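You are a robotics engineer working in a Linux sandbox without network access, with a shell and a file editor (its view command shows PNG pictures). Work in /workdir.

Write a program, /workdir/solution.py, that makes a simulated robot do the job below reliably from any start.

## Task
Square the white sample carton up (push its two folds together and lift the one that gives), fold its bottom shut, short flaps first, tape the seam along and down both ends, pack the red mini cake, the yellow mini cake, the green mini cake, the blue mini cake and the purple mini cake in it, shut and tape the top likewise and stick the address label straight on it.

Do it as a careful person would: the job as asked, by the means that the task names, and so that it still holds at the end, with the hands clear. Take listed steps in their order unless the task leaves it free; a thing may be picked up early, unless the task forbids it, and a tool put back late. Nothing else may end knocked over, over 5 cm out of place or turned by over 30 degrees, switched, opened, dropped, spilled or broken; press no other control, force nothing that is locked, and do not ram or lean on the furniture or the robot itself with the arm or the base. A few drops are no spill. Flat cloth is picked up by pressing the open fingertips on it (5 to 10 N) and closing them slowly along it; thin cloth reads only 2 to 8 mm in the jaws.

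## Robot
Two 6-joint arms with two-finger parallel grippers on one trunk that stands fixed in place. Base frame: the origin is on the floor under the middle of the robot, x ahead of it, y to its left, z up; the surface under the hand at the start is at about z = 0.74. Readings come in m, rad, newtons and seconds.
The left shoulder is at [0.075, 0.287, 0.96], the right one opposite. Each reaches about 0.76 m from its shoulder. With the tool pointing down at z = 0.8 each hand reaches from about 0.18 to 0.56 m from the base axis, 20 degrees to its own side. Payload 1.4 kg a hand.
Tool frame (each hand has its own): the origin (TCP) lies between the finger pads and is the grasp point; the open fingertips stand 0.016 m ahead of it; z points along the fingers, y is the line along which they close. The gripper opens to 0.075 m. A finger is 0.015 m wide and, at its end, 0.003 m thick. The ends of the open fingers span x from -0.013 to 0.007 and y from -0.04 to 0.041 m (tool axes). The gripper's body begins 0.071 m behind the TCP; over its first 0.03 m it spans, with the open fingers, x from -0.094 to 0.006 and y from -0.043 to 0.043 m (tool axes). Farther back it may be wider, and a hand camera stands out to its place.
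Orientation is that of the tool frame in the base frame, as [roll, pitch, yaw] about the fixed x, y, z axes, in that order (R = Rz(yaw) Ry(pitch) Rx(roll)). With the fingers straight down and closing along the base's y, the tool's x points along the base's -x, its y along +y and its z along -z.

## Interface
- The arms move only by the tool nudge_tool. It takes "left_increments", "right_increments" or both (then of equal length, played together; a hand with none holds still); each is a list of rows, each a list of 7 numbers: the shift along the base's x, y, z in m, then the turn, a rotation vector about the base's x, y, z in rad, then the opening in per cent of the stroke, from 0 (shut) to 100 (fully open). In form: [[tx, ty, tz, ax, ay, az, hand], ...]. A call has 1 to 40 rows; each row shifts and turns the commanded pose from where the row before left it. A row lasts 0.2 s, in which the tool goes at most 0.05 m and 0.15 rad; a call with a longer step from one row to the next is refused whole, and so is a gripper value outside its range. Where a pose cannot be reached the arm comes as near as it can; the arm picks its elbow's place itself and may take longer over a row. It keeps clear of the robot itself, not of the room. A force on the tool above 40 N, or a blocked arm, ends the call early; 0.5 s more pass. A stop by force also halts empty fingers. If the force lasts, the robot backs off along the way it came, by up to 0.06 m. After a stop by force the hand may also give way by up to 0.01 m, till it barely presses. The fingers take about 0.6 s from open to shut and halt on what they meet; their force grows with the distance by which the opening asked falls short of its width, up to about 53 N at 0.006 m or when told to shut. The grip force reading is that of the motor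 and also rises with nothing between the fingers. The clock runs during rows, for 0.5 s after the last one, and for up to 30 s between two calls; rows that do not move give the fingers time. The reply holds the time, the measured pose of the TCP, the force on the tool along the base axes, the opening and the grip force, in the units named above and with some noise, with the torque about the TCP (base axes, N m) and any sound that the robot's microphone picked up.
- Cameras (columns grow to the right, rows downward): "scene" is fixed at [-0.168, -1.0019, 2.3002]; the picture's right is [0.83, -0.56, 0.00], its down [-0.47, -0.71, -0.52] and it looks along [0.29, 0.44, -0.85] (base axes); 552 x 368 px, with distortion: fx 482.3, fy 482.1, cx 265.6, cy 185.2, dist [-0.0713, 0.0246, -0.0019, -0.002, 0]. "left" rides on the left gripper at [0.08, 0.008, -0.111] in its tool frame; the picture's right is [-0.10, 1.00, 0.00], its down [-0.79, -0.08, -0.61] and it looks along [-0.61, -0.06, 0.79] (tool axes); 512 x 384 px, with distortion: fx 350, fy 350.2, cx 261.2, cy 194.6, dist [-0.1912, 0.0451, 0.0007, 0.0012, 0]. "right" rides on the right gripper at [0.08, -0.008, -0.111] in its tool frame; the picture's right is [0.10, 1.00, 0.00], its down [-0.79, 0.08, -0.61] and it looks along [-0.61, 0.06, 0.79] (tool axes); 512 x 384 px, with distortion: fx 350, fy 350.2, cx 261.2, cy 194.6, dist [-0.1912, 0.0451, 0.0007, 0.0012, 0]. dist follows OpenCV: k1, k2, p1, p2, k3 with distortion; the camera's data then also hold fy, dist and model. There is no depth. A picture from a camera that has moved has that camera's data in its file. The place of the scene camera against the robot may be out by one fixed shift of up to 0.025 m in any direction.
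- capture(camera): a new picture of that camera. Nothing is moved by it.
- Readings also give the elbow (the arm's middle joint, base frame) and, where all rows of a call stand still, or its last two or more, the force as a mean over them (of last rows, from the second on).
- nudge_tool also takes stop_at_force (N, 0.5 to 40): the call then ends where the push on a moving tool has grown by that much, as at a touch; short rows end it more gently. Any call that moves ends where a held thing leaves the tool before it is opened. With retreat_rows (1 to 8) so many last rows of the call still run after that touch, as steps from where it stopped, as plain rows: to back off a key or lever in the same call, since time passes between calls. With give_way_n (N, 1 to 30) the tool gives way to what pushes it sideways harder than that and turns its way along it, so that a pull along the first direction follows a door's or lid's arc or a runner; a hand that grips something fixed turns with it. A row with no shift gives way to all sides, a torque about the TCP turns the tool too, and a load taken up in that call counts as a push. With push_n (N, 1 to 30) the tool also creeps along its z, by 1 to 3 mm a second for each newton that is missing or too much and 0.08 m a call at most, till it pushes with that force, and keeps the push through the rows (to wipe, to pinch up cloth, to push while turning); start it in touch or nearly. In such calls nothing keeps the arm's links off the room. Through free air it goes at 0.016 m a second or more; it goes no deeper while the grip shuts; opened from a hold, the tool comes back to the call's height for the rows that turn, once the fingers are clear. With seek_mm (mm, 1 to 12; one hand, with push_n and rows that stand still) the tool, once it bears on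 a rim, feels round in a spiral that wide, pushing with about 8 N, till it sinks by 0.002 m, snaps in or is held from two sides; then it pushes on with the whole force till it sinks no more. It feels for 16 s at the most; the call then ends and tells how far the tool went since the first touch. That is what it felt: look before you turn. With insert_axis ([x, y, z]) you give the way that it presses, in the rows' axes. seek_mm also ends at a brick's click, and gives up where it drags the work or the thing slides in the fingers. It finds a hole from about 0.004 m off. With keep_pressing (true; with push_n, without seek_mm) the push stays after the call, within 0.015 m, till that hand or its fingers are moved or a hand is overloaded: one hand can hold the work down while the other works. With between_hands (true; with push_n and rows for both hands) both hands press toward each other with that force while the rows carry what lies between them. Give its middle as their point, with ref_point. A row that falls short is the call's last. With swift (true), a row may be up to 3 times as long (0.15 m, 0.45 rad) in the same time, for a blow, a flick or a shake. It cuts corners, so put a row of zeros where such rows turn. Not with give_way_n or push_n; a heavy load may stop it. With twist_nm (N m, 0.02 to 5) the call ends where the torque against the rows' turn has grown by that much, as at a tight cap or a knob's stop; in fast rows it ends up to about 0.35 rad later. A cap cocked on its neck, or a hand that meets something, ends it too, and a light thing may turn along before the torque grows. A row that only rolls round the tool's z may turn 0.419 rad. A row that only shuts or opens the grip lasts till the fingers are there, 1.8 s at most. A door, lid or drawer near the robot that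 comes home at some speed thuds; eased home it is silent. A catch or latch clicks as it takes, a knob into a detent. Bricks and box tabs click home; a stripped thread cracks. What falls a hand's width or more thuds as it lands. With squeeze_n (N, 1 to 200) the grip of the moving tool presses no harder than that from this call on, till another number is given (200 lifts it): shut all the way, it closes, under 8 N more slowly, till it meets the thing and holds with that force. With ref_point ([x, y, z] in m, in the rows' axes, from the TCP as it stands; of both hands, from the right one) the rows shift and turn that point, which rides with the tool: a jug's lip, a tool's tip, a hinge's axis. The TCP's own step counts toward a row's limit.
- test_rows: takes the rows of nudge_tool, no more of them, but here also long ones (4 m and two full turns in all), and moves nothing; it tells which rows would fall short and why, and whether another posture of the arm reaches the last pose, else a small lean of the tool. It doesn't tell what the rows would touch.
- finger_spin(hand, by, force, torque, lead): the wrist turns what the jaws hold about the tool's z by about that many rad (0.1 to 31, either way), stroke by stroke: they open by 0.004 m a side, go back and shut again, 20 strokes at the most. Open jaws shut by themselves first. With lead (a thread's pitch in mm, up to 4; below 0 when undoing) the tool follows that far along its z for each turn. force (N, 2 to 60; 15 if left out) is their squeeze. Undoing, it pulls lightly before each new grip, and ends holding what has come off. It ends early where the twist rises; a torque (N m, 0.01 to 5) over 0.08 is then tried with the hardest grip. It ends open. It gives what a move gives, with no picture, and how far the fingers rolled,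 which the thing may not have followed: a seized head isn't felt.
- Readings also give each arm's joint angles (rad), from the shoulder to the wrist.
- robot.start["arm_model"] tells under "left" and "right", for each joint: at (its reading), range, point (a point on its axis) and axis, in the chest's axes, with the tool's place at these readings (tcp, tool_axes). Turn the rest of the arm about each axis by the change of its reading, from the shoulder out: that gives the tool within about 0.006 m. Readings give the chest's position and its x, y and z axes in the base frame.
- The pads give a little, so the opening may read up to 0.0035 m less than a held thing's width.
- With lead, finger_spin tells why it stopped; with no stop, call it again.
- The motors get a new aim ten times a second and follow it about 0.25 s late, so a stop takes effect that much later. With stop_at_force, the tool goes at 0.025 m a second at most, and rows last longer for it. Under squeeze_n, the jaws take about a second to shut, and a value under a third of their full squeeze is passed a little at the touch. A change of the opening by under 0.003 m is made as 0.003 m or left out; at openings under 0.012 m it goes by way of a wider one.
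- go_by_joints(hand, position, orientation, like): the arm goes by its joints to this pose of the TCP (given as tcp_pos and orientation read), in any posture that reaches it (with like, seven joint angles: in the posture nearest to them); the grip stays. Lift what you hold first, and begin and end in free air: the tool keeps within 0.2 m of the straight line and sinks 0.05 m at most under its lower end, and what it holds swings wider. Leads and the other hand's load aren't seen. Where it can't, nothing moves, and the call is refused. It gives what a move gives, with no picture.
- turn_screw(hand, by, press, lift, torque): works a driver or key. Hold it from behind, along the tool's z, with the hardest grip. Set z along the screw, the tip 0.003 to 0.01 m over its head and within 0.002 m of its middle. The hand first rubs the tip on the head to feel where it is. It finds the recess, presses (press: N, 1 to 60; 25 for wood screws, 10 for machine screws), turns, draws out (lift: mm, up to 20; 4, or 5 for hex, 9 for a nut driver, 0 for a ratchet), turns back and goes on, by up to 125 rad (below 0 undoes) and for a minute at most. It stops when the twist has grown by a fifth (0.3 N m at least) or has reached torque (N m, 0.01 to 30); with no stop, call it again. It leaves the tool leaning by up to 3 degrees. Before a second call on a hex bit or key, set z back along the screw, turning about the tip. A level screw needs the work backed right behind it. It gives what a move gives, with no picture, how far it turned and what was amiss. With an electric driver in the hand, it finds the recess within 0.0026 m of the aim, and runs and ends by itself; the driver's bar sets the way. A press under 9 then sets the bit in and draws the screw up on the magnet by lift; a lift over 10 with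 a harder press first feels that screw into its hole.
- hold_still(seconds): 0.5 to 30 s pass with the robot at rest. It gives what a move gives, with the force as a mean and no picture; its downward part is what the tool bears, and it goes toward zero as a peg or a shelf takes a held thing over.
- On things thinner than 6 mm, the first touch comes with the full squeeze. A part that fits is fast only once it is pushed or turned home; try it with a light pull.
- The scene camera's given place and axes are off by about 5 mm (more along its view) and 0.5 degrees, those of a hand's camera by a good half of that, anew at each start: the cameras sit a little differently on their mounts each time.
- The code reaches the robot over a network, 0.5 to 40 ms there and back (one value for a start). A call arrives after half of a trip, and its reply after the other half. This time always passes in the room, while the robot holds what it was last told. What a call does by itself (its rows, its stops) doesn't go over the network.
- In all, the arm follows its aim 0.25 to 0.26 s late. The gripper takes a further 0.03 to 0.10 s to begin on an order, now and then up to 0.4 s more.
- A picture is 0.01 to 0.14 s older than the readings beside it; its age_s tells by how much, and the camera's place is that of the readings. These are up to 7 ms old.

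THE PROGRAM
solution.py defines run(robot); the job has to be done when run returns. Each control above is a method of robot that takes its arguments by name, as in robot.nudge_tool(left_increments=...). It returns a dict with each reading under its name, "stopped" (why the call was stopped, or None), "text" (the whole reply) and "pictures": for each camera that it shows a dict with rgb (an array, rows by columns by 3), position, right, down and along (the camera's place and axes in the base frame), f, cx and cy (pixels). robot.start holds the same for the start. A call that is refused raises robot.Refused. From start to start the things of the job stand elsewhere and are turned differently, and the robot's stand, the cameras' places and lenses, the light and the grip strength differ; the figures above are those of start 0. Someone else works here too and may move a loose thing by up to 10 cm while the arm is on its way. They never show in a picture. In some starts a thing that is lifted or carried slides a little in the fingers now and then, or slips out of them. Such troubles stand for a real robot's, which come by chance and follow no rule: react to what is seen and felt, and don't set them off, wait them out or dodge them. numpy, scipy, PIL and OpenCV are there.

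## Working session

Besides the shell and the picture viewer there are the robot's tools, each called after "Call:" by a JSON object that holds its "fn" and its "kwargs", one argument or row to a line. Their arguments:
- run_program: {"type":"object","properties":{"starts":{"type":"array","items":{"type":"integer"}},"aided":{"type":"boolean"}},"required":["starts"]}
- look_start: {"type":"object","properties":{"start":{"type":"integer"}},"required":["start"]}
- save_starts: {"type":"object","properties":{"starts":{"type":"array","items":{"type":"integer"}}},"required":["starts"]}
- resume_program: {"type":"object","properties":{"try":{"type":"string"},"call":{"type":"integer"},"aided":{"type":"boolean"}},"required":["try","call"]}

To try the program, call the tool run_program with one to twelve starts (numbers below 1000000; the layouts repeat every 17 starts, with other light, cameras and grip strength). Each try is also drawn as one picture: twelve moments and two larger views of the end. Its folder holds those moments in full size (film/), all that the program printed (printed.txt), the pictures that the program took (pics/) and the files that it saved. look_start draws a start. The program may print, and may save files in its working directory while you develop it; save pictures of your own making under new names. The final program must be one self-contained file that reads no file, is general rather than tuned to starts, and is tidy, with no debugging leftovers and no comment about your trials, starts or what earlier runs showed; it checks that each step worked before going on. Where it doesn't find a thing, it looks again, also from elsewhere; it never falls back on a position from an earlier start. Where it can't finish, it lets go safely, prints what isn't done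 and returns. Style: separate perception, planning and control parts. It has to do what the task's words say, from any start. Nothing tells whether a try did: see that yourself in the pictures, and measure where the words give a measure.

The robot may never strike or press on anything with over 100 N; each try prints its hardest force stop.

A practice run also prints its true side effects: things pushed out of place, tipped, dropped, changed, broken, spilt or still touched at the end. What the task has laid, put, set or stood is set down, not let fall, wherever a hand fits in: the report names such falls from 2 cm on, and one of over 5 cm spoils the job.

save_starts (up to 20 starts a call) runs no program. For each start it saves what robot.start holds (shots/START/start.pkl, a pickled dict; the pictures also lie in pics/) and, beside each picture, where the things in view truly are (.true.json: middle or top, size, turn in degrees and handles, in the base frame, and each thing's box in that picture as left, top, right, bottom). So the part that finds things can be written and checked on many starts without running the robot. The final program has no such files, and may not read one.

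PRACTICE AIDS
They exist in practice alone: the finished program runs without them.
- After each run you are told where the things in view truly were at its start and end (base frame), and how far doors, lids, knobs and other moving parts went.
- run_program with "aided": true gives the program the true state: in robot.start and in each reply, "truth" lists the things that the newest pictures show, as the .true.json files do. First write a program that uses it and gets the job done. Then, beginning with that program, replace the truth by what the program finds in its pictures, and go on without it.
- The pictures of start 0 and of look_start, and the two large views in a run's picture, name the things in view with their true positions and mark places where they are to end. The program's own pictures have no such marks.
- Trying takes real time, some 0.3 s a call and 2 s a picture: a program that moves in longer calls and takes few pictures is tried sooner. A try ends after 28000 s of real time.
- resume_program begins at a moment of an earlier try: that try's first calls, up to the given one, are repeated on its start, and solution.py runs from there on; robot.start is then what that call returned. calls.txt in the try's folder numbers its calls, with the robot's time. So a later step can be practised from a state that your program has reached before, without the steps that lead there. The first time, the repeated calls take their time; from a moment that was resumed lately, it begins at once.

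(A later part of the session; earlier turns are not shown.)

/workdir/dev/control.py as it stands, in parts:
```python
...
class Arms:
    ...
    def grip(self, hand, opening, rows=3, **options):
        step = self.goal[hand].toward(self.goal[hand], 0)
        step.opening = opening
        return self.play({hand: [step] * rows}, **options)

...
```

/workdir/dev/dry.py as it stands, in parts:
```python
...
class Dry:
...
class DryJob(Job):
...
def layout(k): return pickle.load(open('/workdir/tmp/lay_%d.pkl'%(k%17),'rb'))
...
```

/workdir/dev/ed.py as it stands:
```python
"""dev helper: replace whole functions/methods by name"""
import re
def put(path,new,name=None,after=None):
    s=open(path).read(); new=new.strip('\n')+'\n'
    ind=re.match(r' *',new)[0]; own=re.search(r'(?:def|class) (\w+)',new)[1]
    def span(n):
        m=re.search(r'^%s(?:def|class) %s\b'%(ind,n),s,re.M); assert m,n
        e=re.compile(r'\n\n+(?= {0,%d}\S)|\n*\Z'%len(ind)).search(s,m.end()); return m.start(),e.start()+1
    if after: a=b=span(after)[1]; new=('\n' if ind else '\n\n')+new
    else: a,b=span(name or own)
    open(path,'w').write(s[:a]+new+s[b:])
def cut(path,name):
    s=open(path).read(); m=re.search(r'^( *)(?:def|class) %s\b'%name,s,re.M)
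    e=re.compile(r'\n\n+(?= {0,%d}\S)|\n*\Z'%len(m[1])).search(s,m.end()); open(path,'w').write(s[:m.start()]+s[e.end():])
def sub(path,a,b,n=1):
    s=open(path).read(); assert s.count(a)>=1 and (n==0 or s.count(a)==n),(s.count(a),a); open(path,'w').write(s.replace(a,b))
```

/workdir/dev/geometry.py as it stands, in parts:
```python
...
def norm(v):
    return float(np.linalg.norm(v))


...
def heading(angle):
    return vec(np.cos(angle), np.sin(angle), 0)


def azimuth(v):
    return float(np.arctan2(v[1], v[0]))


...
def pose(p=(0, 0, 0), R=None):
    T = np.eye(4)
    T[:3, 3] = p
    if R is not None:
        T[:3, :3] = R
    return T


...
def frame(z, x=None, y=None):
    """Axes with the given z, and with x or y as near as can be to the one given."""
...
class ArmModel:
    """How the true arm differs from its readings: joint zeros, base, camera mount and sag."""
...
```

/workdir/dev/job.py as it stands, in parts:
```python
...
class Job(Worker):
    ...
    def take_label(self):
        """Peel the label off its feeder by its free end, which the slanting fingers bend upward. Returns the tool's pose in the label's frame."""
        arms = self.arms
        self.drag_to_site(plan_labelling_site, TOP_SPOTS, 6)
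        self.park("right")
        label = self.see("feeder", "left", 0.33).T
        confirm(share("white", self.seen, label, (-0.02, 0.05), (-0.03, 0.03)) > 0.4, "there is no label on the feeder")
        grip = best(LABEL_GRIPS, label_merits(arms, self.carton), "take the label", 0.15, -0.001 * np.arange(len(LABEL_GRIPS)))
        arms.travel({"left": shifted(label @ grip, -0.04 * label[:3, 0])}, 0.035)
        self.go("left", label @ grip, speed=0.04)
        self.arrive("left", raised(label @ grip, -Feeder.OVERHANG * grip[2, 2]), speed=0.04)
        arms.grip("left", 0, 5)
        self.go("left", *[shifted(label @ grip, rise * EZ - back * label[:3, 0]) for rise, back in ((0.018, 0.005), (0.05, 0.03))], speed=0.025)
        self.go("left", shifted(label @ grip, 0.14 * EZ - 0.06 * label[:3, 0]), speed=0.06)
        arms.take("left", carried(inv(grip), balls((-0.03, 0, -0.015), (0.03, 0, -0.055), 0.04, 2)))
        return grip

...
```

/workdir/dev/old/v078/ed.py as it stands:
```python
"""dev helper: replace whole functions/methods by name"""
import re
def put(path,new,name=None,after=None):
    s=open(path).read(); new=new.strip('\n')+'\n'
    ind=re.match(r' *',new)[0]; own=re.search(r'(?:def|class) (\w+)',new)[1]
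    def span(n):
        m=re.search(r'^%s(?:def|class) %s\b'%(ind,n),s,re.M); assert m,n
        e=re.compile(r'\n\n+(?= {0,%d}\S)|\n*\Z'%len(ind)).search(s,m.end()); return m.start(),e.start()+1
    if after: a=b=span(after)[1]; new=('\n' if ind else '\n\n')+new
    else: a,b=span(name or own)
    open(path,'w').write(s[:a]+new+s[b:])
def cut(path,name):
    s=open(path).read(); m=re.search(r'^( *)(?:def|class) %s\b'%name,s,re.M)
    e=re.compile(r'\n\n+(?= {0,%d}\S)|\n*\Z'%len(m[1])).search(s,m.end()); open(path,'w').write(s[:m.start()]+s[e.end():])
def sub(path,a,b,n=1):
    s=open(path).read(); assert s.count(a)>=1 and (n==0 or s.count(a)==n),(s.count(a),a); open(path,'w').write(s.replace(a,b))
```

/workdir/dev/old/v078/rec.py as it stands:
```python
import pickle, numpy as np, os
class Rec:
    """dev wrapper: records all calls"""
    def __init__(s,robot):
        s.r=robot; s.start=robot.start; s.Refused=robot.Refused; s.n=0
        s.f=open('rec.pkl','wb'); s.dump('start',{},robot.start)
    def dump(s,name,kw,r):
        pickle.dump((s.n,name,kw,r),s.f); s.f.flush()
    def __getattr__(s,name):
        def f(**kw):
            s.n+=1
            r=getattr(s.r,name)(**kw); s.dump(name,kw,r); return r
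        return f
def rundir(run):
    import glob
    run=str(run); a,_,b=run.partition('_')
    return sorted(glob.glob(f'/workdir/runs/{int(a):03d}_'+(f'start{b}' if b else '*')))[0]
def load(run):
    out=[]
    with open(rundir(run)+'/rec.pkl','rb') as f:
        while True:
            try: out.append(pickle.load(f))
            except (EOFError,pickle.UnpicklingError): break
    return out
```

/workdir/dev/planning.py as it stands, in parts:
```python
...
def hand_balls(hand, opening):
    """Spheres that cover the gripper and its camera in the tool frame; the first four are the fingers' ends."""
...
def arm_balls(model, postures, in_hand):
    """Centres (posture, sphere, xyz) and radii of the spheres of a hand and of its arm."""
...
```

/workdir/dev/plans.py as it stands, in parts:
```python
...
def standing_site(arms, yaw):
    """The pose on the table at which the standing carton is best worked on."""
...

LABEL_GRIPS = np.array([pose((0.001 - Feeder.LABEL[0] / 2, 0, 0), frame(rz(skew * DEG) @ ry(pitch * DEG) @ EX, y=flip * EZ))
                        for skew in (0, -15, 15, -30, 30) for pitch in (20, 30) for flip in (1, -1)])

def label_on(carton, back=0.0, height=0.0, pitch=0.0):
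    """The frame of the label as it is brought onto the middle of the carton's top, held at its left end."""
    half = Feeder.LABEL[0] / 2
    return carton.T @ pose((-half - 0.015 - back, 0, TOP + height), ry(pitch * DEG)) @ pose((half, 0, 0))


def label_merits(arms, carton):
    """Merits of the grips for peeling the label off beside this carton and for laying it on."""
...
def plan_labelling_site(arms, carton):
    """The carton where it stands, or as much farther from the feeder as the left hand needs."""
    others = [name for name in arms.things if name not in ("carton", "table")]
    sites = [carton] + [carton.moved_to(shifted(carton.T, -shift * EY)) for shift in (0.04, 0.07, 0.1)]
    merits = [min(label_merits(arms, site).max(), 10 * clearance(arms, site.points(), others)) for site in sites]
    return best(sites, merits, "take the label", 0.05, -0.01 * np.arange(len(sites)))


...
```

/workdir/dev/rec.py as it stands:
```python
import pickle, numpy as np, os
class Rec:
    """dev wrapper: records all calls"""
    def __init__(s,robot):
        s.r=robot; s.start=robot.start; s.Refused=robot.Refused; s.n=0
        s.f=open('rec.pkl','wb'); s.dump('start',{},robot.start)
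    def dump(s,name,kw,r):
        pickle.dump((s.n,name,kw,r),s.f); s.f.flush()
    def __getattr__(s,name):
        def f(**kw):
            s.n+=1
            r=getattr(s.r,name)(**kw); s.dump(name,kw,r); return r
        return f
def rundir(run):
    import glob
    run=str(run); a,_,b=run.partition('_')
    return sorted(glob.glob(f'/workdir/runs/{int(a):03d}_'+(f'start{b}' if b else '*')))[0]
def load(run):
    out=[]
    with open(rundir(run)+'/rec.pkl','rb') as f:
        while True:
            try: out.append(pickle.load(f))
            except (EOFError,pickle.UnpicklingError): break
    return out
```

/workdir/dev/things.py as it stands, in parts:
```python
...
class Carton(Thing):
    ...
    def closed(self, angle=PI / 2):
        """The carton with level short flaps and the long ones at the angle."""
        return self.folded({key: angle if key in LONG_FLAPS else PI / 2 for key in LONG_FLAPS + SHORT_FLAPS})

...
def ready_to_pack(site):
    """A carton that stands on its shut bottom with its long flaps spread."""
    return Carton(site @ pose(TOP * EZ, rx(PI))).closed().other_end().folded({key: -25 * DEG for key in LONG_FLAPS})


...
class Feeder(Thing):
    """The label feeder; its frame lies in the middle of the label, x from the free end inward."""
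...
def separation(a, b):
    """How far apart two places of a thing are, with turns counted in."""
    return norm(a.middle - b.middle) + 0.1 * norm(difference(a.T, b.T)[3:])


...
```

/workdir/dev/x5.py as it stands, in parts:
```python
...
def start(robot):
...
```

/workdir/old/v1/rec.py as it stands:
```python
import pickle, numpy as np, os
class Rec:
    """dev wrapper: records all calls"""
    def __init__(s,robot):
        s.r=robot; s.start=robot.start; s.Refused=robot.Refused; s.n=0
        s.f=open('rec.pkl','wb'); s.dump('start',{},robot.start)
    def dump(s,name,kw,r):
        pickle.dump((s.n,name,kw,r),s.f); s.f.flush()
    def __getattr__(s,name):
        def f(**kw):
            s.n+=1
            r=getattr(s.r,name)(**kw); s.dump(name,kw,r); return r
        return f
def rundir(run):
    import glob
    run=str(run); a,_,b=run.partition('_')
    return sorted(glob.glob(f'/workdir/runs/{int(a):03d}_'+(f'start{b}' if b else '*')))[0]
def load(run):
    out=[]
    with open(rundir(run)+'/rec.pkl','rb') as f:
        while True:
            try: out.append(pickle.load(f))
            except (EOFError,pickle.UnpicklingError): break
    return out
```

```bash
cd /workdir/dev; cat lend.py lgrip.py; R="072_136 073_143 073_148 074_141 074_151 078_147 078_149 082_150 082_163 083_201 083_209 083_222"; ./py lend.py $R 2>&1 | cut -c1-200; ./py lgrip.py $R 2>&1 | cut -c1-250; cat > /tmp/x.py <<'E'
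from dry import *
for k in range(17):
    L=layout(k)
    d=Dry(pickle.load(open('/workdir/shots/3/start.pkl','rb'))); job=DryJob(d); job.things.update({n:t for n,t in L.items() if n not in COLOURS}); arms=job.arms
    c=ready_to_pack(standing_site(arms,TAPING_YAW)).closed(); arms.things['carton']=c
    c2=plan_labelling_site(arms,c); m=label_merits(arms,c2)
    print(k,L['feeder'].T[:2,3].round(2),round(azimuth(L['feeder'].T[:3,0])/DEG),'shift %.2f'%separation(c,c2),int(np.argmax(np.minimum(m,.15)+.01*m-.001*np.arange(20))),' '.join('%3d'%max(-9,100*x) for x in m))
E
./py /tmp/x.py
```

```text
"""lend.py RUN_S...: label's final pose in the carton's frame, and its yaw error along the way"""
from drive import *
from rec import load, rundir
for run in sys.argv[1:]:
    tr={}; hist=[]; L0=None
    for n,name,kw,r in load(run):
        now={t['name'].replace('white sample ','').replace('carton ',''):t for t in r.get('truth',[])}; tr.update(now)
        l=now.get('address label')
        if l and 'carton' in tr:
            L0=L0 or l
            if norm(np.subtract(l['centre'],L0['centre']))>.15: hist.append((n,l['yaw'],l['tilt'],l['centre'][2]))
    if not hist: continue
    c=tr['carton']; l=tr['address label']; mid=(np.array(tr['left wall']['centre'])+tr['right wall']['centre'])/2
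    print(run,(rz(c['yaw']*DEG).T@(l['centre']-mid)*1000).round(),'ang %.1f'%wrap(l['yaw']+90-c['yaw'],180),[(round(wrap(y+90-c['yaw'],180))) for n,y,t,z in hist[:26:2]])
from drive import *
from rec import load, rundir
for run in sys.argv[1:]:
    d=pickle.load(open(sorted(glob.glob(rundir(run)+'/ck_*.pkl'),key=os.path.getmtime)[-1],'rb')); m=d['arms']['model']['left']; k=0
    sees=sorted((int(f.split('see_')[1].split('_')[0]),f) for f in glob.glob(rundir(run)+'/see_*_feeder.pkl')); s=pickle.load(open(sees[-1][1],'rb')); F=s['things']['feeder'].T
    for n,name,kw,r in load(run):
        if sees[-1][0]<n<sees[-1][0]+9 and name=='nudge_tool' and 'left_increments' in kw:
            q=np.delete(r['left_joint angles'],2); G=inv(F)@m.true_pose(q)
            e=[difference(g,G) for g in LABEL_GRIPS]; i=np.argmin([norm(x[3:]) for x in e]); l=[t for t in r.get('truth',[]) if t['name']=='address label']
            print(n,i,(e[i][:3]*1000).round(1),(e[i][3:]/DEG).round(1),'w%.1f'%(1000*r['left_grip_width']),r['left_contact_force'],l and (l[0]['centre'],l[0]['yaw'],l[0]['tilt']))
072_136 [-22.  -3.  53.] ang 0.0 [1, 1, 1, 0, 0, 0, 0, 0, 0, 0, 0, 0, 0]
073_143 [-21.  -2.  53.] ang 0.0 [0, 0, 0, 0, 0, 0, 0, 0, 0, 0, 0, 0, 0]
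073_148 [-20.   1.  52.] ang -4.0 [-2, -2, -2, -3, -3, -3, -4, -4, -4, -4, -4, -4, -4]
074_141 [-12.   2.  53.] ang -1.0 [-2, -2, -2, -4, -5, -5, -1, -1, -1, -1, -1, -1, -1]
074_151 [-22.  -2.  53.] ang -1.0 [0, 0, 0, -1, -1, -1, -1, -1, -1, -1, -1, -1, -1]
078_147 [-16.   1.  53.] ang 1.0 [2, 2, 2, 1, 1, 1, 1, 1, 1, 1, 1, 1, 1]
078_149 [-17.  -5.  53.] ang -2.0 [-1, -1, -1, -1, -2, -2, -2, -2, -2, -2, -2, -2, -2]
082_150 [-17.  -5.  53.] ang -3.0 [-2, -2, -2, -3, -3, -3, -3, -3, -3, -3, -3, -3, -3]
082_163 [-19.  -2.  53.] ang 0.0 [1, 1, 1, 0, 0, 0, 0, 0, 0, 0, 0, 0, 0]
083_201 [-15.  -5.  53.] ang -2.0 [0, 0, 0, -1, -2, -2, -2, -2, -2, -2, -2, -2, -2]
083_209 [-12.   3.  53.] ang -1.0 [-2, -2, -2, -4, -5, -1, -1, -1, -1, -1, -1, -1, -1]
083_222 [-17.  -3.  53.] ang -4.0 [-4, -4, -4, -6, -8, -7, -4, -4, -4, -4, -4, -4, -4]
761 0 [-41.2   5.8   1.7] [-0.3  0.3  0.7] w35.7 [-1.4, 2.0, 3.9] ([0.555, -0.042, 0.815], -113.0, 0)
762 0 [-0.9  2.4  4.6] [-0.8 -0.4  0.5] w35.7 [-2.5, 2.3, 2.4] ([0.555, -0.042, 0.815], -113.0, 0)
763 0 [0.8 1.7 0.8] [-0.3  0.   0.3] w35.7 [-2.1, 2.1, 2.8] ([0.555, -0.042, 0.815], -113.0, 0)
764 0 [-0.2 -0.   0.1] [ 0.3  0.2 -0.1] w35.7 [-1.8, 2.3, 1.4] ([0.555, -0.042, 0.815], -113.0, 0)
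765 0 [2.  0.7 7.4] [ 0.1 -1.6  0.6] w0.3 [-2.8, 1.1, 2.9] ([0.556, -0.043, 0.821], -113.0, 0)
766 0 [-28.3   2.7  45.4] [0.2 0.5 0. ] w0.3 [2.7, -1.9, -2.7] ([0.526, -0.026, 0.839], -114.0, 28)
767 0 [-58.3   3.9 136.6] [ 0.1  0.2 -0. ] w0.3 [3.5, -2.3, -2.2] ([0.496, -0.012, 0.926], -114.0, 34)
768 12 [ -44.9 -173.1  128.9] [-0.3  0.1  0.9] w0.3 [-1.0, 3.2, 1.0] ([0.422, -0.198, 0.916], -143.0, 39)
779 0 [-36.   -1.7   4. ] [-0.2 -0.3 -0.3] w35.0 [-0.4, 0.4, 3.1] ([0.631, 0.082, 0.815], -91.0, 0)
780 0 [-0.5  0.4  3.2] [-0.7 -0.3  0.2] w35.0 [-4.9, 2.3, 2.6] ([0.631, 0.082, 0.815], -91.0, 0)
781 0 [-1.8  0.2 -2.6] [ 0.5  0.1 -0.2] w35.0 [-2.4, 1.2, 2.3] ([0.631, 0.082, 0.815], -91.0, 0)
782 0 [ 0.7 -0.3 -0.6] [ 0.3  0.1 -0. ] w35.0 [-0.4, 0.7, -1.5] ([0.631, 0.082, 0.815], -91.0, 0)
783 0 [ 2.6 -1.8  9.4] [ 0.5 -1.9  0.4] w0.3 [-2.9, 1.2, 1.6] ([0.632, 0.081, 0.821], -91.0, 0)
784 0 [-29.1  -0.4  44.9] [ 0.3  0.1 -0.3] w0.3 [4.8, -3.6, -5.4] ([0.598, 0.086, 0.838], -92.0, 26)
785 0 [-57.9  -0.5 135.6] [ 0.3 -0.  -0.4] w0.3 [3.7, -3.6, -1.3] ([0.566, 0.086, 0.924], -92.0, 34)
786 12 [-158.4 -249.3  130.5] [ -0.3  -0.1 -21.8] w0.3 [0.3, -0.6, -0.5] ([0.439, -0.197, 0.918], -144.0, 37)
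1061 0 [-30.8  -7.1   5.9] [-1.4  0.2  0.4] w35.0 [-1.5, 4.7, 2.8] ([0.603, -0.071, 0.815], -95.0, 0)
1062 0 [ 3.1 -9.1  2.4] [-1.2  0.3  0.2] w35.0 [-4.3, 5.0, 3.2] ([0.603, -0.071, 0.815], -95.0, 0)
1063 0 [ 1.9 -3.3 -1.7] [ 0.2  0.5 -0.1] w35.0 [0.9, -2.8, -0.8] ([0.603, -0.071, 0.815], -95.0, 0)
1064 0 [-0.1  0.7 -5.7] [ 0.4  0.3 -0.1] w35.0 [2.6, -3.4, -1.9] ([0.603, -0.071, 0.815], -95.0, 0)
1065 0 [-1.5  2.2 -7.5] [ 0.7  0.6 -0.1] w35.0 [2.0, -4.2, -3.3] ([0.603, -0.071, 0.815], -95.0, 0)
1066 0 [1.9 0.7 9. ] [ 0.1 -1.5  0.4] w0.0 [0.9, -0.1, 1.3] ([0.604, -0.071, 0.821], -95.0, 0)
1067 0 [-22.3  -6.8  40.5] [-0.1  0.9 -0.3] w0.0 [1.5, -2.1, -1.6] ([0.577, -0.075, 0.837], -96.0, 24)
1068 0 [-52.4  -8.2 130.8] [ 0.1  1.  -0.3] w0.0 [0.7, 0.0, -1.0] ([0.543, -0.073, 0.919], -96.0, 34)
716 15 [-40.2   1.6   3.7] [-0.2 -0.1 -0.4] w36.1 [-1.9, 1.3, 3.0] ([0.673, -0.009, 0.815], -82.0, 0)
717 15 [-1.9 -1.4  4. ] [-0.4 -0.4 -0. ] w36.1 [-5.6, 3.2, 1.4] ([0.673, -0.009, 0.815], -82.0, 0)
718 15 [-1.   0.4 -0.5] [-0.2 -0.   0.1] w36.1 [-5.4, 2.2, 1.7] ([0.673, -0.009, 0.815], -82.0, 0)
719 15 [ 5.5 -4.9 17.7] [-1.9 -1.4 -0.2] w0.4 [-2.2, 0.9, 2.8] ([0.681, -0.013, 0.829], -84.0, 14)
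720 15 [-30.3  -0.1  41.8] [ 0.1  0.4 -0.4] w0.4 [3.4, -2.3, -2.3] ([0.645, -0.009, 0.841], -84.0, 24)
721 15 [-59.9  -0.1 132.8] [ 0.1  0.4 -0.6] w0.4 [3.0, -1.7, -1.6] ([0.607, -0.009, 0.915], -84.0, 41)
722 15 [-225.6 -117.7  132.2] [ -0.1  -0.5 -61.2] w0.0 [-8.2, 6.4, -0.1] ([0.445, -0.197, 0.914], -145.0, 42)
652 2 [-38.2   1.6   0.9] [-0.7  0.3 -0.1] w34.1 [0.6, -0.2, 1.6] ([0.463, 0.167, 0.815], -81.0, 0)
653 2 [-2.   2.9  0.8] [-0.1 -0.1  0.2] w34.1 [-2.3, -0.1, 1.5] ([0.463, 0.167, 0.815], -81.0, 0)
654 2 [-0.1  0.4  0.2] [ 0.1 -0.2 -0.1] w34.1 [-3.0, 1.3, 2.2] ([0.463, 0.167, 0.815], -81.0, 0)
655 2 [ 3.7 -0.7 14.1] [ 0.4 -3.5  1.1] w0.3 [-3.4, 0.0, 5.2] ([0.466, 0.167, 0.824], -81.0, 0)
656 2 [-29.1   1.   45.7] [-0.1  0.4 -0.2] w0.3 [1.9, -0.5, -2.0] ([0.431, 0.163, 0.839], -82.0, 25)
657 2 [-59.5   4.3 132.8] [ 0.5  0.4 -0.1] w0.3 [1.3, 0.4, -2.4] ([0.391, 0.16, 0.913], -82.0, 42)
658 14 [ -53.2 -316.7  130.6] [ -0.4   0.1 -31.9] w0.3 [-3.5, 5.4, -0.8] ([0.433, -0.196, 0.911], -143.0, 43)
827 0 [-42.3   2.1   1.4] [-0.3  0.5  0.4] w35.0 [-3.4, 2.4, 2.6] ([0.657, 0.004, 0.815], -111.0, 0)
828 0 [-0.9 -2.8  7.9] [-0.5 -0.8  0.4] w35.0 [-6.4, 3.0, 4.2] ([0.657, 0.004, 0.815], -111.0, 0)
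829 0 [-0.8 -0.2 -1.2] [-0.2  0.2  0. ] w35.0 [-4.7, 1.6, 0.9] ([0.657, 0.004, 0.815], -111.0, 0)
830 0 [ 2.8 -0.4 10.2] [ 0.1 -1.9  0.1] w0.4 [-3.9, 1.6, 1.9] ([0.658, 0.003, 0.821], -111.0, 0)
831 0 [-29.    0.5  46.8] [-0.1 -0.2 -0.2] w0.4 [3.8, -1.7, -2.6] ([0.627, 0.019, 0.839], -111.0, 27)
832 0 [-58.2   0.8 139.3] [-0.1 -0.4 -0.2] w0.4 [2.4, -0.6, -3.2] ([0.597, 0.031, 0.928], -111.0, 33)
833 12 [-117.2 -245.5  133.6] [-0.7 -0.2 -0.9] w0.4 [-3.1, 5.0, 1.2] ([0.439, -0.197, 0.922], -141.0, 38)
1005 0 [-42.2  -2.1   5.4] [-1.  -0.1  0.4] w35.3 [-0.2, 0.7, 2.7] ([0.604, 0.176, 0.815], -66.0, 0)
1006 0 [-4.6  0.5  5.3] [-0.   0.2  0.4] w35.3 [-2.6, 2.1, 1.3] ([0.604, 0.176, 0.815], -66.0, 0)
1007 0 [-0.6 -0.9  1.8] [-0.4 -0.3  0.1] w35.3 [-1.8, 0.3, 1.8] ([0.604, 0.176, 0.815], -66.0, 0)
1008 0 [ 0.5 -0.8  1. ] [-0.3 -0.1 -0.1] w35.3 [-0.6, -0.4, 1.2] ([0.604, 0.176, 0.815], -66.0, 0)
1009 0 [ 1.7 -1.7  5.9] [ 0.3 -1.1  0.2] w0.2 [-0.9, 0.4, 2.3] ([0.605, 0.176, 0.822], -66.0, 0)
1010 0 [-30.9  -1.7  48. ] [ 0.1 -0.1 -0.2] w0.2 [3.3, -2.5, -1.9] ([0.57, 0.163, 0.842], -66.0, 31)
1011 0 [-62.1   0.2 135. ] [ 0.7  0.5 -0.2] w0.2 [1.1, -0.2, -2.2] ([0.54, 0.152, 0.927], -66.0, 33)
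1012 12 [-253.2 -231.8  140.4] [ -1.    0.  -46.5] w0.2 [1.0, -0.4, 1.7] ([0.445, -0.2, 0.934], -143.0, 34)
692 4 [-33.7  -2.    4.4] [-0.8  0.1 -0.3] w34.1 [1.6, -0.7, 0.8] ([0.689, 0.163, 0.815], -47.0, 0)
693 4 [ 0.  -2.3  4.3] [0.1 0.  0. ] w34.1 [-2.7, 1.2, 2.0] ([0.689, 0.163, 0.815], -47.0, 0)
694 4 [ 1.2 -2.5  4.6] [-0.7 -0.2 -0. ] w34.1 [3.8, -3.6, -0.6] ([0.689, 0.163, 0.815], -47.0, 0)
695 4 [ 0.3  0.6 -0.7] [-0.2 -0.   0. ] w34.1 [-9.4, 5.5, 4.0] ([0.689, 0.163, 0.815], -47.0, 0)
696 4 [ 1.3 -0.7  9. ] [-2.4 -1.5  1.5] w0.3 [-0.7, -0.3, 1.1] ([0.691, 0.163, 0.822], -47.0, 2)
697 4 [-27.    0.3  36.7] [ 1.2  0.7 -0.5] w0.3 [-2.2, 1.1, -1.8] ([0.669, 0.145, 0.836], -49.0, 22)
698 4 [-57.3   0.8 126.8] [ 1.2  0.8 -0.4] w0.3 [4.9, -2.5, -2.1] ([0.642, 0.122, 0.915], -49.0, 34)
699 12 [-367.1  -53.7  122.8] [  1.1   0.9 -81. ] w0.3 [2.6, -2.9, -1.0] ([0.443, -0.197, 0.91], -145.0, 36)
711 0 [-39.3  -4.3   4.9] [-0.5 -0.3 -0.3] w36.7 [0.5, -0.1, 2.6] ([0.558, 0.041, 0.815], -101.0, 0)
712 0 [-0.6 -2.1  5.1] [-0.6 -0.6  0.2] w36.7 [-4.1, 1.5, 0.8] ([0.558, 0.041, 0.815], -101.0, 0)
713 0 [-0.6 -1.6  0.1] [0.  0.2 0.1] w36.7 [-0.4, 0.6, 1.5] ([0.558, 0.041, 0.815], -101.0, 0)
714 0 [ 1.2 -0.1  0.6] [ 0.2 -0.1 -0.1] w36.7 [-0.8, -0.1, 2.3] ([0.558, 0.041, 0.815], -101.0, 0)
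715 0 [ 2.3 -0.4  8.4] [ 0.5 -1.7  0.3] w0.3 [-2.3, 0.7, 2.2] ([0.559, 0.04, 0.821], -101.0, 0)
716 0 [-29.   -1.6  46.8] [ 0.3 -0.1 -0.3] w0.3 [4.0, -2.4, -4.7] ([0.525, 0.048, 0.84], -101.0, 28)
717 0 [-58.   -1.5 138.6] [ 0.3 -0.3 -0.2] w0.3 [2.6, -0.8, -1.8] ([0.493, 0.054, 0.927], -101.0, 33)
718 12 [ -54.  -225.2  133.1] [ -0.3  -0.2 -10.5] w0.3 [-1.8, 5.2, 0.6] ([0.439, -0.193, 0.922], -141.0, 36)
710 4 [-36.4  -4.    4.6] [-0.2  0.2  0.2] w34.0 [-2.1, 1.0, 1.8] ([0.689, 0.163, 0.815], -47.0, 0)
711 4 [-0.6 -2.4  4. ] [0.1 0.2 0.3] w34.0 [-3.0, 1.2, 0.5] ([0.689, 0.163, 0.815], -47.0, 0)
712 4 [-0.7 -2.   3.4] [0.2 0.2 0.3] w34.0 [3.1, -1.2, -1.9] ([0.689, 0.163, 0.815], -47.0, 0)
713 4 [-0.5  0.9  1.7] [0.9 0.3 0.1] w34.0 [6.5, -4.1, -3.7] ([0.689, 0.163, 0.815], -47.0, 0)
714 4 [-0.3 -0.1  5.2] [ 0.5  0.3 -0. ] w34.0 [3.8, -3.1, -2.5] ([0.689, 0.163, 0.815], -47.0, 0)
715 4 [ 0.1 -0.8 10.5] [-0.3 -0.2 -0.1] w34.0 [4.3, -2.5, -0.8] ([0.689, 0.163, 0.815], -47.0, 0)
716 4 [ 0.2  0.4 10.7] [-0.  -0.1 -0.2] w0.4 [2.3, -2.4, 0.3] ([0.691, 0.163, 0.823], -48.0, 4)
717 4 [-26.7  -3.8  41.4] [ 0.4  0.4 -0.2] w0.4 [9.6, -6.2, -3.3] ([0.672, 0.144, 0.838], -48.0, 24)
710 15 [-38.2  -0.6   5.7] [-0.1 -0.3 -0.5] w34.0 [1.4, 0.0, 1.9] ([0.673, -0.009, 0.815], -82.0, 0)
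711 15 [-1.2 -2.   4.9] [-0.3 -0.2  0.1] w34.0 [-7.5, 3.8, 3.0] ([0.673, -0.009, 0.815], -82.0, 0)
712 15 [-3.7 -0.2  0.3] [0.6 1.  0.1] w34.0 [0.2, 0.4, -2.1] ([0.673, -0.009, 0.815], -82.0, 0)
713 15 [-1.  -0.  10.4] [0.1 0.3 0.2] w34.0 [-0.5, -1.1, -2.8] ([0.673, -0.009, 0.815], -82.0, 0)
714 15 [-0.9  0.3 10.5] [ 0.1  0.2 -0.1] w34.0 [-0.2, 0.5, -1.8] ([0.673, -0.009, 0.815], -82.0, 0)
715 15 [-0.  1. 11.] [ 0.   0.2 -0.1] w34.0 [-1.3, -0.8, -1.4] ([0.673, -0.009, 0.815], -82.0, 0)
716 15 [ 4.7 -3.1 28.7] [-1.6 -1.5 -0.5] w0.2 [1.3, -0.7, -0.1] ([0.683, -0.014, 0.833], -85.0, 16)
717 15 [-28.9   0.4  43.6] [-0.1  0.2 -0.3] w0.2 [3.9, -2.0, -2.2] ([0.649, -0.011, 0.841], -85.0, 24)
709 15 [-37.   -2.5   9.9] [-0.5 -0.4 -0. ] w34.1 [0.2, 0.0, 1.8] ([0.712, 0.004, 0.815], -69.0, 0)
710 15 [-1.4 -1.5  4.7] [-0.6 -0.4  0.4] w34.1 [-3.4, 0.9, 0.8] ([0.712, 0.004, 0.815], -69.0, 0)
711 15 [-2.9  1.3  0.1] [0.5 0.5 0.5] w34.1 [2.5, -1.8, -2.5] ([0.712, 0.004, 0.815], -69.0, 0)
712 15 [-1.5  1.4  7.1] [0.5 0.7 0.2] w34.1 [0.0, -0.8, -2.1] ([0.712, 0.004, 0.815], -69.0, 0)
713 15 [-0.6 -0.  10.8] [ 0.2  0.4 -0.3] w34.1 [0.7, -0.2, -4.9] ([0.712, 0.004, 0.816], -69.0, 0)
714 15 [-0.2 -0.  11.2] [ 0.3  0.2 -0.4] w34.1 [-1.9, 1.1, -0.3] ([0.712, 0.004, 0.817], -69.0, 0)
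715 15 [ 4.5 -3.6 28.3] [-1.9 -1.4  0.3] w0.3 [0.2, 0.0, -0.7] ([0.719, 0.0, 0.834], -73.0, 17)
716 15 [-28.   -0.6  42.8] [ 0.2  0.1 -0.3] w0.3 [5.1, -1.5, -1.9] ([0.687, -0.005, 0.841], -74.0, 24)
0 [ 0.55 -0.04] -23 shift 0.00 1  13  32  14  37  31  35  29  49  -9   6  -8  11  22  40  15  49  -9  -9  -9  -9
1 [0.71 0.01] 20 shift 0.00 15  -9  -5  -9  -9  -6  10   3   8  -9  -9  -9  -9   4  12  13  23  -9  -9  -9  -9
2 [0.6  0.06] -15 shift 0.00 0  38  28  49  42  29  33  36  49  49  29  49  22  21  49  13  49  36   8  38  -4
3 [0.54 0.07] 3 shift 0.00 0  45  15  45   4  37  15  37  29  19  -9  19  -9  18  13  15  49   1  -9   4  -9
4 [0.6  0.07] -3 shift 0.00 0  47  30  47  23  40  32  36  43  27  10  27  -2  21  38  13  49   3  -9  15  -9
5 [ 0.68 -0.01] 8 shift 0.00 15  -9  -9   0   0  -9  -9  -1   4  -9  -9  -9  -9   3   0   4   9  -9  -9  -9  -9
6 [0.54 0.11] -6 shift 0.00 2  29   4  49  30   9   3  37  44  49  15  49   4   2  16  15  49  42  -9  49  -9
7 [0.63 0.09] 0 shift 0.00 0  49  30  49  23  40  36  36  43  39  10  40  -2  21  42  13  49   7  -9  31  -9
8 [0.58 0.02] -32 shift 0.00 0  29  33  49  49  31  49  31  49  39  28  49  34  18  49   7  49  26  18  26  10
9 [0.56 0.13] 29 shift 0.00 0  23  -9  23  -9  40   6  36  -7  -9  -9  15  -9  21  28  13  20  -9  -9  -9  -9
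10 [0.56 0.04] -11 shift 0.00 0  43  23  45  29  26  21  37  49  18  16  20   5  20  31  15  49  -3  -9  -2  -9
11 [0.66 0.  ] -20 shift 0.00 0  47  45  47  45  40  49  36  49  26  19  27  26  21  49  13  49   1   9  23   3
12 [ 0.61 -0.06] -5 shift 0.00 15  -9  -9  -9   3  -9  -9  -9   3  -9  -9  -9  -9  -9   2  -9   7  -9  -9  -9  -9
13 [0.6  0.17] 24 shift 0.00 0  49   0  49  -9  40  24  36  16  31  -9  49  -9  21  25  13  37  15  -9  17  -9
14 [0.69 0.16] 43 shift 0.00 4  -9  -9  -9  -9  29  -2  28  -9  -9  -9  -9  -9  19  21  11  11  -9  -9  -9  -9
15 [0.46 0.17] 10 shift 0.00 2   7  -6  32  -4  -5  -9  22  10  30  -9  49  -9  -9  -9  15  11  31  -9  48  -9
16 [0.59 0.03] 21 shift 0.00 13  -9  -9  -9  -9  -9  -9  -9  -4  -9  -9  -9  -9  -1  16   1  18  -9  -9  -9  -9
```

```bash
cd /workdir/dev; cat > /tmp/e.py <<'E'
from ed import *
sub('plans.py','frame(rz(skew * DEG) @ ry(pitch * DEG) @ EX, y=flip * EZ))','ry(pitch * DEG) @ frame(heading(skew * DEG), y=flip * EZ))')
sub('plans.py','for skew in (0, -15, 15, -30, 30) for pitch in (20, 30)','for skew in (0, -15, 15, -30, 30, -42) for pitch in (20, 30)')
sub('job.py','-Feeder.OVERHANG * grip[2, 2]','Feeder.OVERHANG * abs(grip[0, 1])')
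E
./py /tmp/e.py; sed -i 's/np.arange(20)/np.arange(len(m))/' /tmp/x.py; ./py /tmp/x.py
```

```text
0 [ 0.55 -0.04] -23 shift 0.00 1  13  32  14  37  33  32  36  44  -9   5  -9   4  27  29  40  35  -9  -9  -9  -9  28  16  29  19
1 [0.71 0.01] 20 shift 0.00 14  -9  -5  -9  -9  -4  11  12  -2  -9  -9  -9  -9   7  17  30   7  -9  -9  -9  -9  29  23  27  11
2 [0.6  0.06] -15 shift 0.00 0  38  28  49  42  28  30  48  48  49  34  49  34  25  39  38  49  34  23  33  21  28  34  27  38
3 [0.54 0.07] 3 shift 0.00 0  45  15  45   4  34   9  49  18  18  -8  18  -9  10   0  40  25  -9  -9  -5  -9  -2   0  27  24
4 [0.6  0.07] -3 shift 0.00 0  47  30  47  23  39  28  48  31  27  18  27   9  26  27  38  36  -6  -4   1  -9  20  31  27  38
5 [ 0.68 -0.01] 8 shift 0.00 15  -9  -9   0   0  -7  -9   0  12  -9  -8  -9  -9   3   5   7  19  -9  -9  -9  -9  18  30  21  21
6 [0.54 0.11] -6 shift 0.00 2  29   4  49  30   7  -1  47  37  49  24  49  16  -4   3  33  37  36   1  44  -9  -7  13  29  38
7 [0.63 0.09] 0 shift 0.00 0  49  30  49  23  44  32  48  30  37  19  39   9  30  31  38  35  -6  -4   9  -9  25  34  27  38
8 [0.58 0.02] -32 shift 0.00 0  29  33  49  49  30  46  43  49  36  28  47  46  38  42  34  49  24  29  24  26  28  34  21  38
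9 [0.56 0.13] 29 shift 0.00 0  23  -9  23  -9  47   0  47  -9  -9  -9   2  -9  39  14  38   0  -9  -9  -9  -9  19  -1  27   7
10 [0.56 0.04] -11 shift 0.00 0  43  23  45  29  25  17  49  37  17  25  16  17  14  20  40  42  -1  -3  -1  -6  11  27  29  38
11 [0.66 0.  ] -20 shift 0.00 0  47  45  47  45  48  49  48  49  26  18  27  19  39  42  38  49  -9   6   2   7  29  34  27  38
12 [ 0.61 -0.06] -5 shift 0.00 15  -9  -9  -9   3  -9  -9  -9  11  -9  -9  -9  -9  -9   5  -9  18  -9  -9  -9  -9   2  26   2  27
13 [0.6  0.17] 24 shift 0.00 0  49   0  49  -9  48  17  48   5  23  -9  40  -9  30  11  38  14   0  -9  -9  -9  13   5  27  18
14 [0.69 0.16] 43 shift 0.00 4  -9  -9  -9  -9  31  -8  33  -9  -9  -9  -9  -9  38   8  37  -7  -9  -9  -9  -9  27  15  25   0
15 [0.46 0.17] 10 shift 0.00 2   7  -6  32  -4  -4  -9  24   4  29  -9  47  -9  -9  -9   8  -9  26  -9  41  -9  -9  -9  -9  -9
16 [0.59 0.03] 21 shift 0.00 13  -9  -9  -9  -9  -9  -9  -9  -9  -9  -9  -9  -9   0  14   2   0  -9  -9  -9  -9  24  20  25   6
```

```bash
cd /workdir/dev; cat > /tmp/e.py <<'E'
from ed import *
sub('plans.py','''ry(pitch * DEG)) @ pose((half, 0, 0))''','''rz(PEEL_TWIST) @ ry(pitch * DEG)) @ pose((half, 0, 0))''')
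sub('plans.py','''LABEL_GRIPS = np''','''PEEL_TWIST = 1 * DEG  # how far the label turns in the fingers as it is peeled off
LABEL_GRIPS = np''')
E
./py /tmp/e.py; cat > /tmp/x.py <<'E'
from rec import load
import re
for n,name,kw,r in load('83_222'):
    if 335<=n<=345: print(n,name,{k:(len(v) if 'incr' in k else v) for k,v in kw.items() if k not in('like','position','orientation')},r['left_tcp_pos'],r['right_tcp_pos'],r['stopped'],re.findall(r'[^\n]*out of reach[^\n]*',r['text']))
E
./py /tmp/x.py; grep -n " 3[2-5][0-9] " ../runs/083_start222/log.txt | cut -c1-160; cat > /tmp/x.py <<'E'
from rec import load
import re
for run in '78_147 78_149 82_150 82_163 83_201 83_209 83_222'.split():
  for n,name,kw,r in load(run):
    if 'out of reach' in r['text'] or r['stopped']: print(run,n,r['stopped'],re.findall(r'[^\n]*out of reach[^\n]*',r['text']))
E
./py /tmp/x.py | cut -c1-250
```

```text
335 nudge_tool {'left_increments': 5, 'right_increments': 5} [0.4843, -0.1661, 0.9154] [0.3582, -0.3262, 0.9154] None []
336 nudge_tool {'left_increments': 13, 'right_increments': 13} [0.5432, -0.1132, 0.8972] [0.3584, -0.3483, 0.8843] None []
337 hold_still {'seconds': 4} [0.5434, -0.113, 0.8973] [0.3584, -0.3483, 0.8841] None []
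338 nudge_tool {'left_increments': 6, 'right_increments': 6} [0.5244, -0.1258, 0.9008] [0.3766, -0.3343, 0.9074] None []
339 nudge_tool {'left_increments': 2, 'right_increments': 2} [0.5365, -0.1183, 0.9384] [0.3622, -0.3411, 0.9455] None []
340 nudge_tool {'right_increments': 20} [0.5363, -0.1181, 0.9383] [0.3095, -0.2734, 1.0313] None []
341 nudge_tool {'left_increments': 13} [0.3957, -0.0575, 1.0129] [0.3095, -0.2734, 1.0313] None ['left hand out of reach, approached as far as the arm can: row 13 (row 13: the arm would meet the other arm; short by 0.009 m and 0.087 rad)']
342 nudge_tool {'left_increments': 2} [0.399, -0.0281, 0.9876] [0.3095, -0.2734, 1.0313] None []
343 go_by_joints {'hand': 'left'} [0.3956, -0.0211, 0.9849] [0.3095, -0.2734, 1.0313] None []
344 nudge_tool {'right_increments': 1} [0.3948, -0.0207, 0.9852] [0.3095, -0.2734, 1.0313] None []
345 hold_still {'seconds': 0.5} [0.3948, -0.0207, 0.9852] [0.3095, -0.2734, 1.0313] None []
55:SEE 320 lay_down at [ 0.585 -0.301  0.828] yaw -79.3 z[-0.98 -0.19  0.  ] shear -1.3 LRNF -2 0 4 0 / 90 90 90 90 off 9 4 3.8 like 0.95 ERR -0 2 -0.2 z0 sh-0.
56:SEE 331 stand_up at [ 0.426 -0.236  0.792] yaw -70.4 z[ 0. -0.  1.] shear -1.3 LRNF -2 4 2 8 / 90 90 90 90 off -24 -16 -0.4 like 0.94 ERR 2 -3 0.3 z0 sh-0.7 
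57:TEXT 341 left hand out of reach, approached as far as the arm can: row 13 (row 13: the arm would meet the other arm; short by 0.009 m and 0.087 rad)
58:SEE 347 spread at [ 0.45  -0.217  0.792] yaw -58.6 z[0. 0. 1.] shear 0.0 LRNF -2 2 -29 -21 / 90 90 90 90 off 0 3 0.4 like 0.96 ERR 3 1 0.7 z-0 sh0.6 fl -3 3 
59:DONE 347 turn t=681 real=1206 cpu=125
60:THING 351 red off 2 1 0.0 like 0.93 ERR 3 1 0.0
61:LIFT 355 left red width 0.0533
78_149 261 stopped in row 6 (right hand): the held thing left the tool; the commanded pose is now the measured one []
78_149 267 None ['left hand out of reach, approached as far as the arm can: row 4 (row 4: the arm is stretched; short by 0.017 m and 0.0 rad)']
83_222 341 None ['left hand out of reach, approached as far as the arm can: row 13 (row 13: the arm would meet the other arm; short by 0.009 m and 0.087 rad)']
```

```bash
cd /workdir/dev; cat > /tmp/x.py <<'E'
from drive import *
from rec import load
d=pickle.load(open('/workdir/runs/083_start222/ck_347_red.pkl','rb')); M=d['arms']['model']
for n,name,kw,r in load('83_222'):
    if n in (340,341,343):
        q={h:np.delete(r[h+'_joint angles'],2) for h in SIDE}
        for lab,m in (('true',M),('nominal',{h:ArmModel(h) for h in SIDE})):
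            (A,ra),(B,rb)=[arm_balls(m[h],q[h],hand_balls(h,STROKE)) for h in SIDE]
            D=np.linalg.norm(A[0][:,None]-B[0],axis=2)-ra[:,None]-rb; i,j=np.unravel_index(D.argmin(),D.shape)
            print(n,lab,'%.3f'%D.min(),i,j,len(ra),A[0][i],B[0][j],q['left'].round(2))
E
./py /tmp/x.py
```

```text
340 true 0.186 32 29 39 [0.426 0.066 1.111] [ 0.307 -0.158  1.195] [0.57 0.91 1.02 0.24 0.97 0.09]
340 nominal 0.183 32 29 39 [0.427 0.066 1.109] [ 0.314 -0.159  1.189] [0.57 0.91 1.02 0.24 0.97 0.09]
341 true -0.009 29 29 39 [ 0.343 -0.097  1.198] [ 0.307 -0.158  1.195] [ 0.95  0.49  1.18  0.94  1.76 -0.87]
341 nominal -0.010 29 29 39 [ 0.345 -0.097  1.196] [ 0.314 -0.159  1.189] [ 0.95  0.49  1.18  0.94  1.76 -0.87]
343 true 0.049 29 29 39 [ 0.368 -0.046  1.178] [ 0.307 -0.158  1.195] [ 0.84  0.38  1.42  0.82  1.59 -0.82]
343 nominal 0.047 29 29 39 [ 0.37  -0.045  1.176] [ 0.314 -0.159  1.189] [ 0.84  0.38  1.42  0.82  1.59 -0.82]
```

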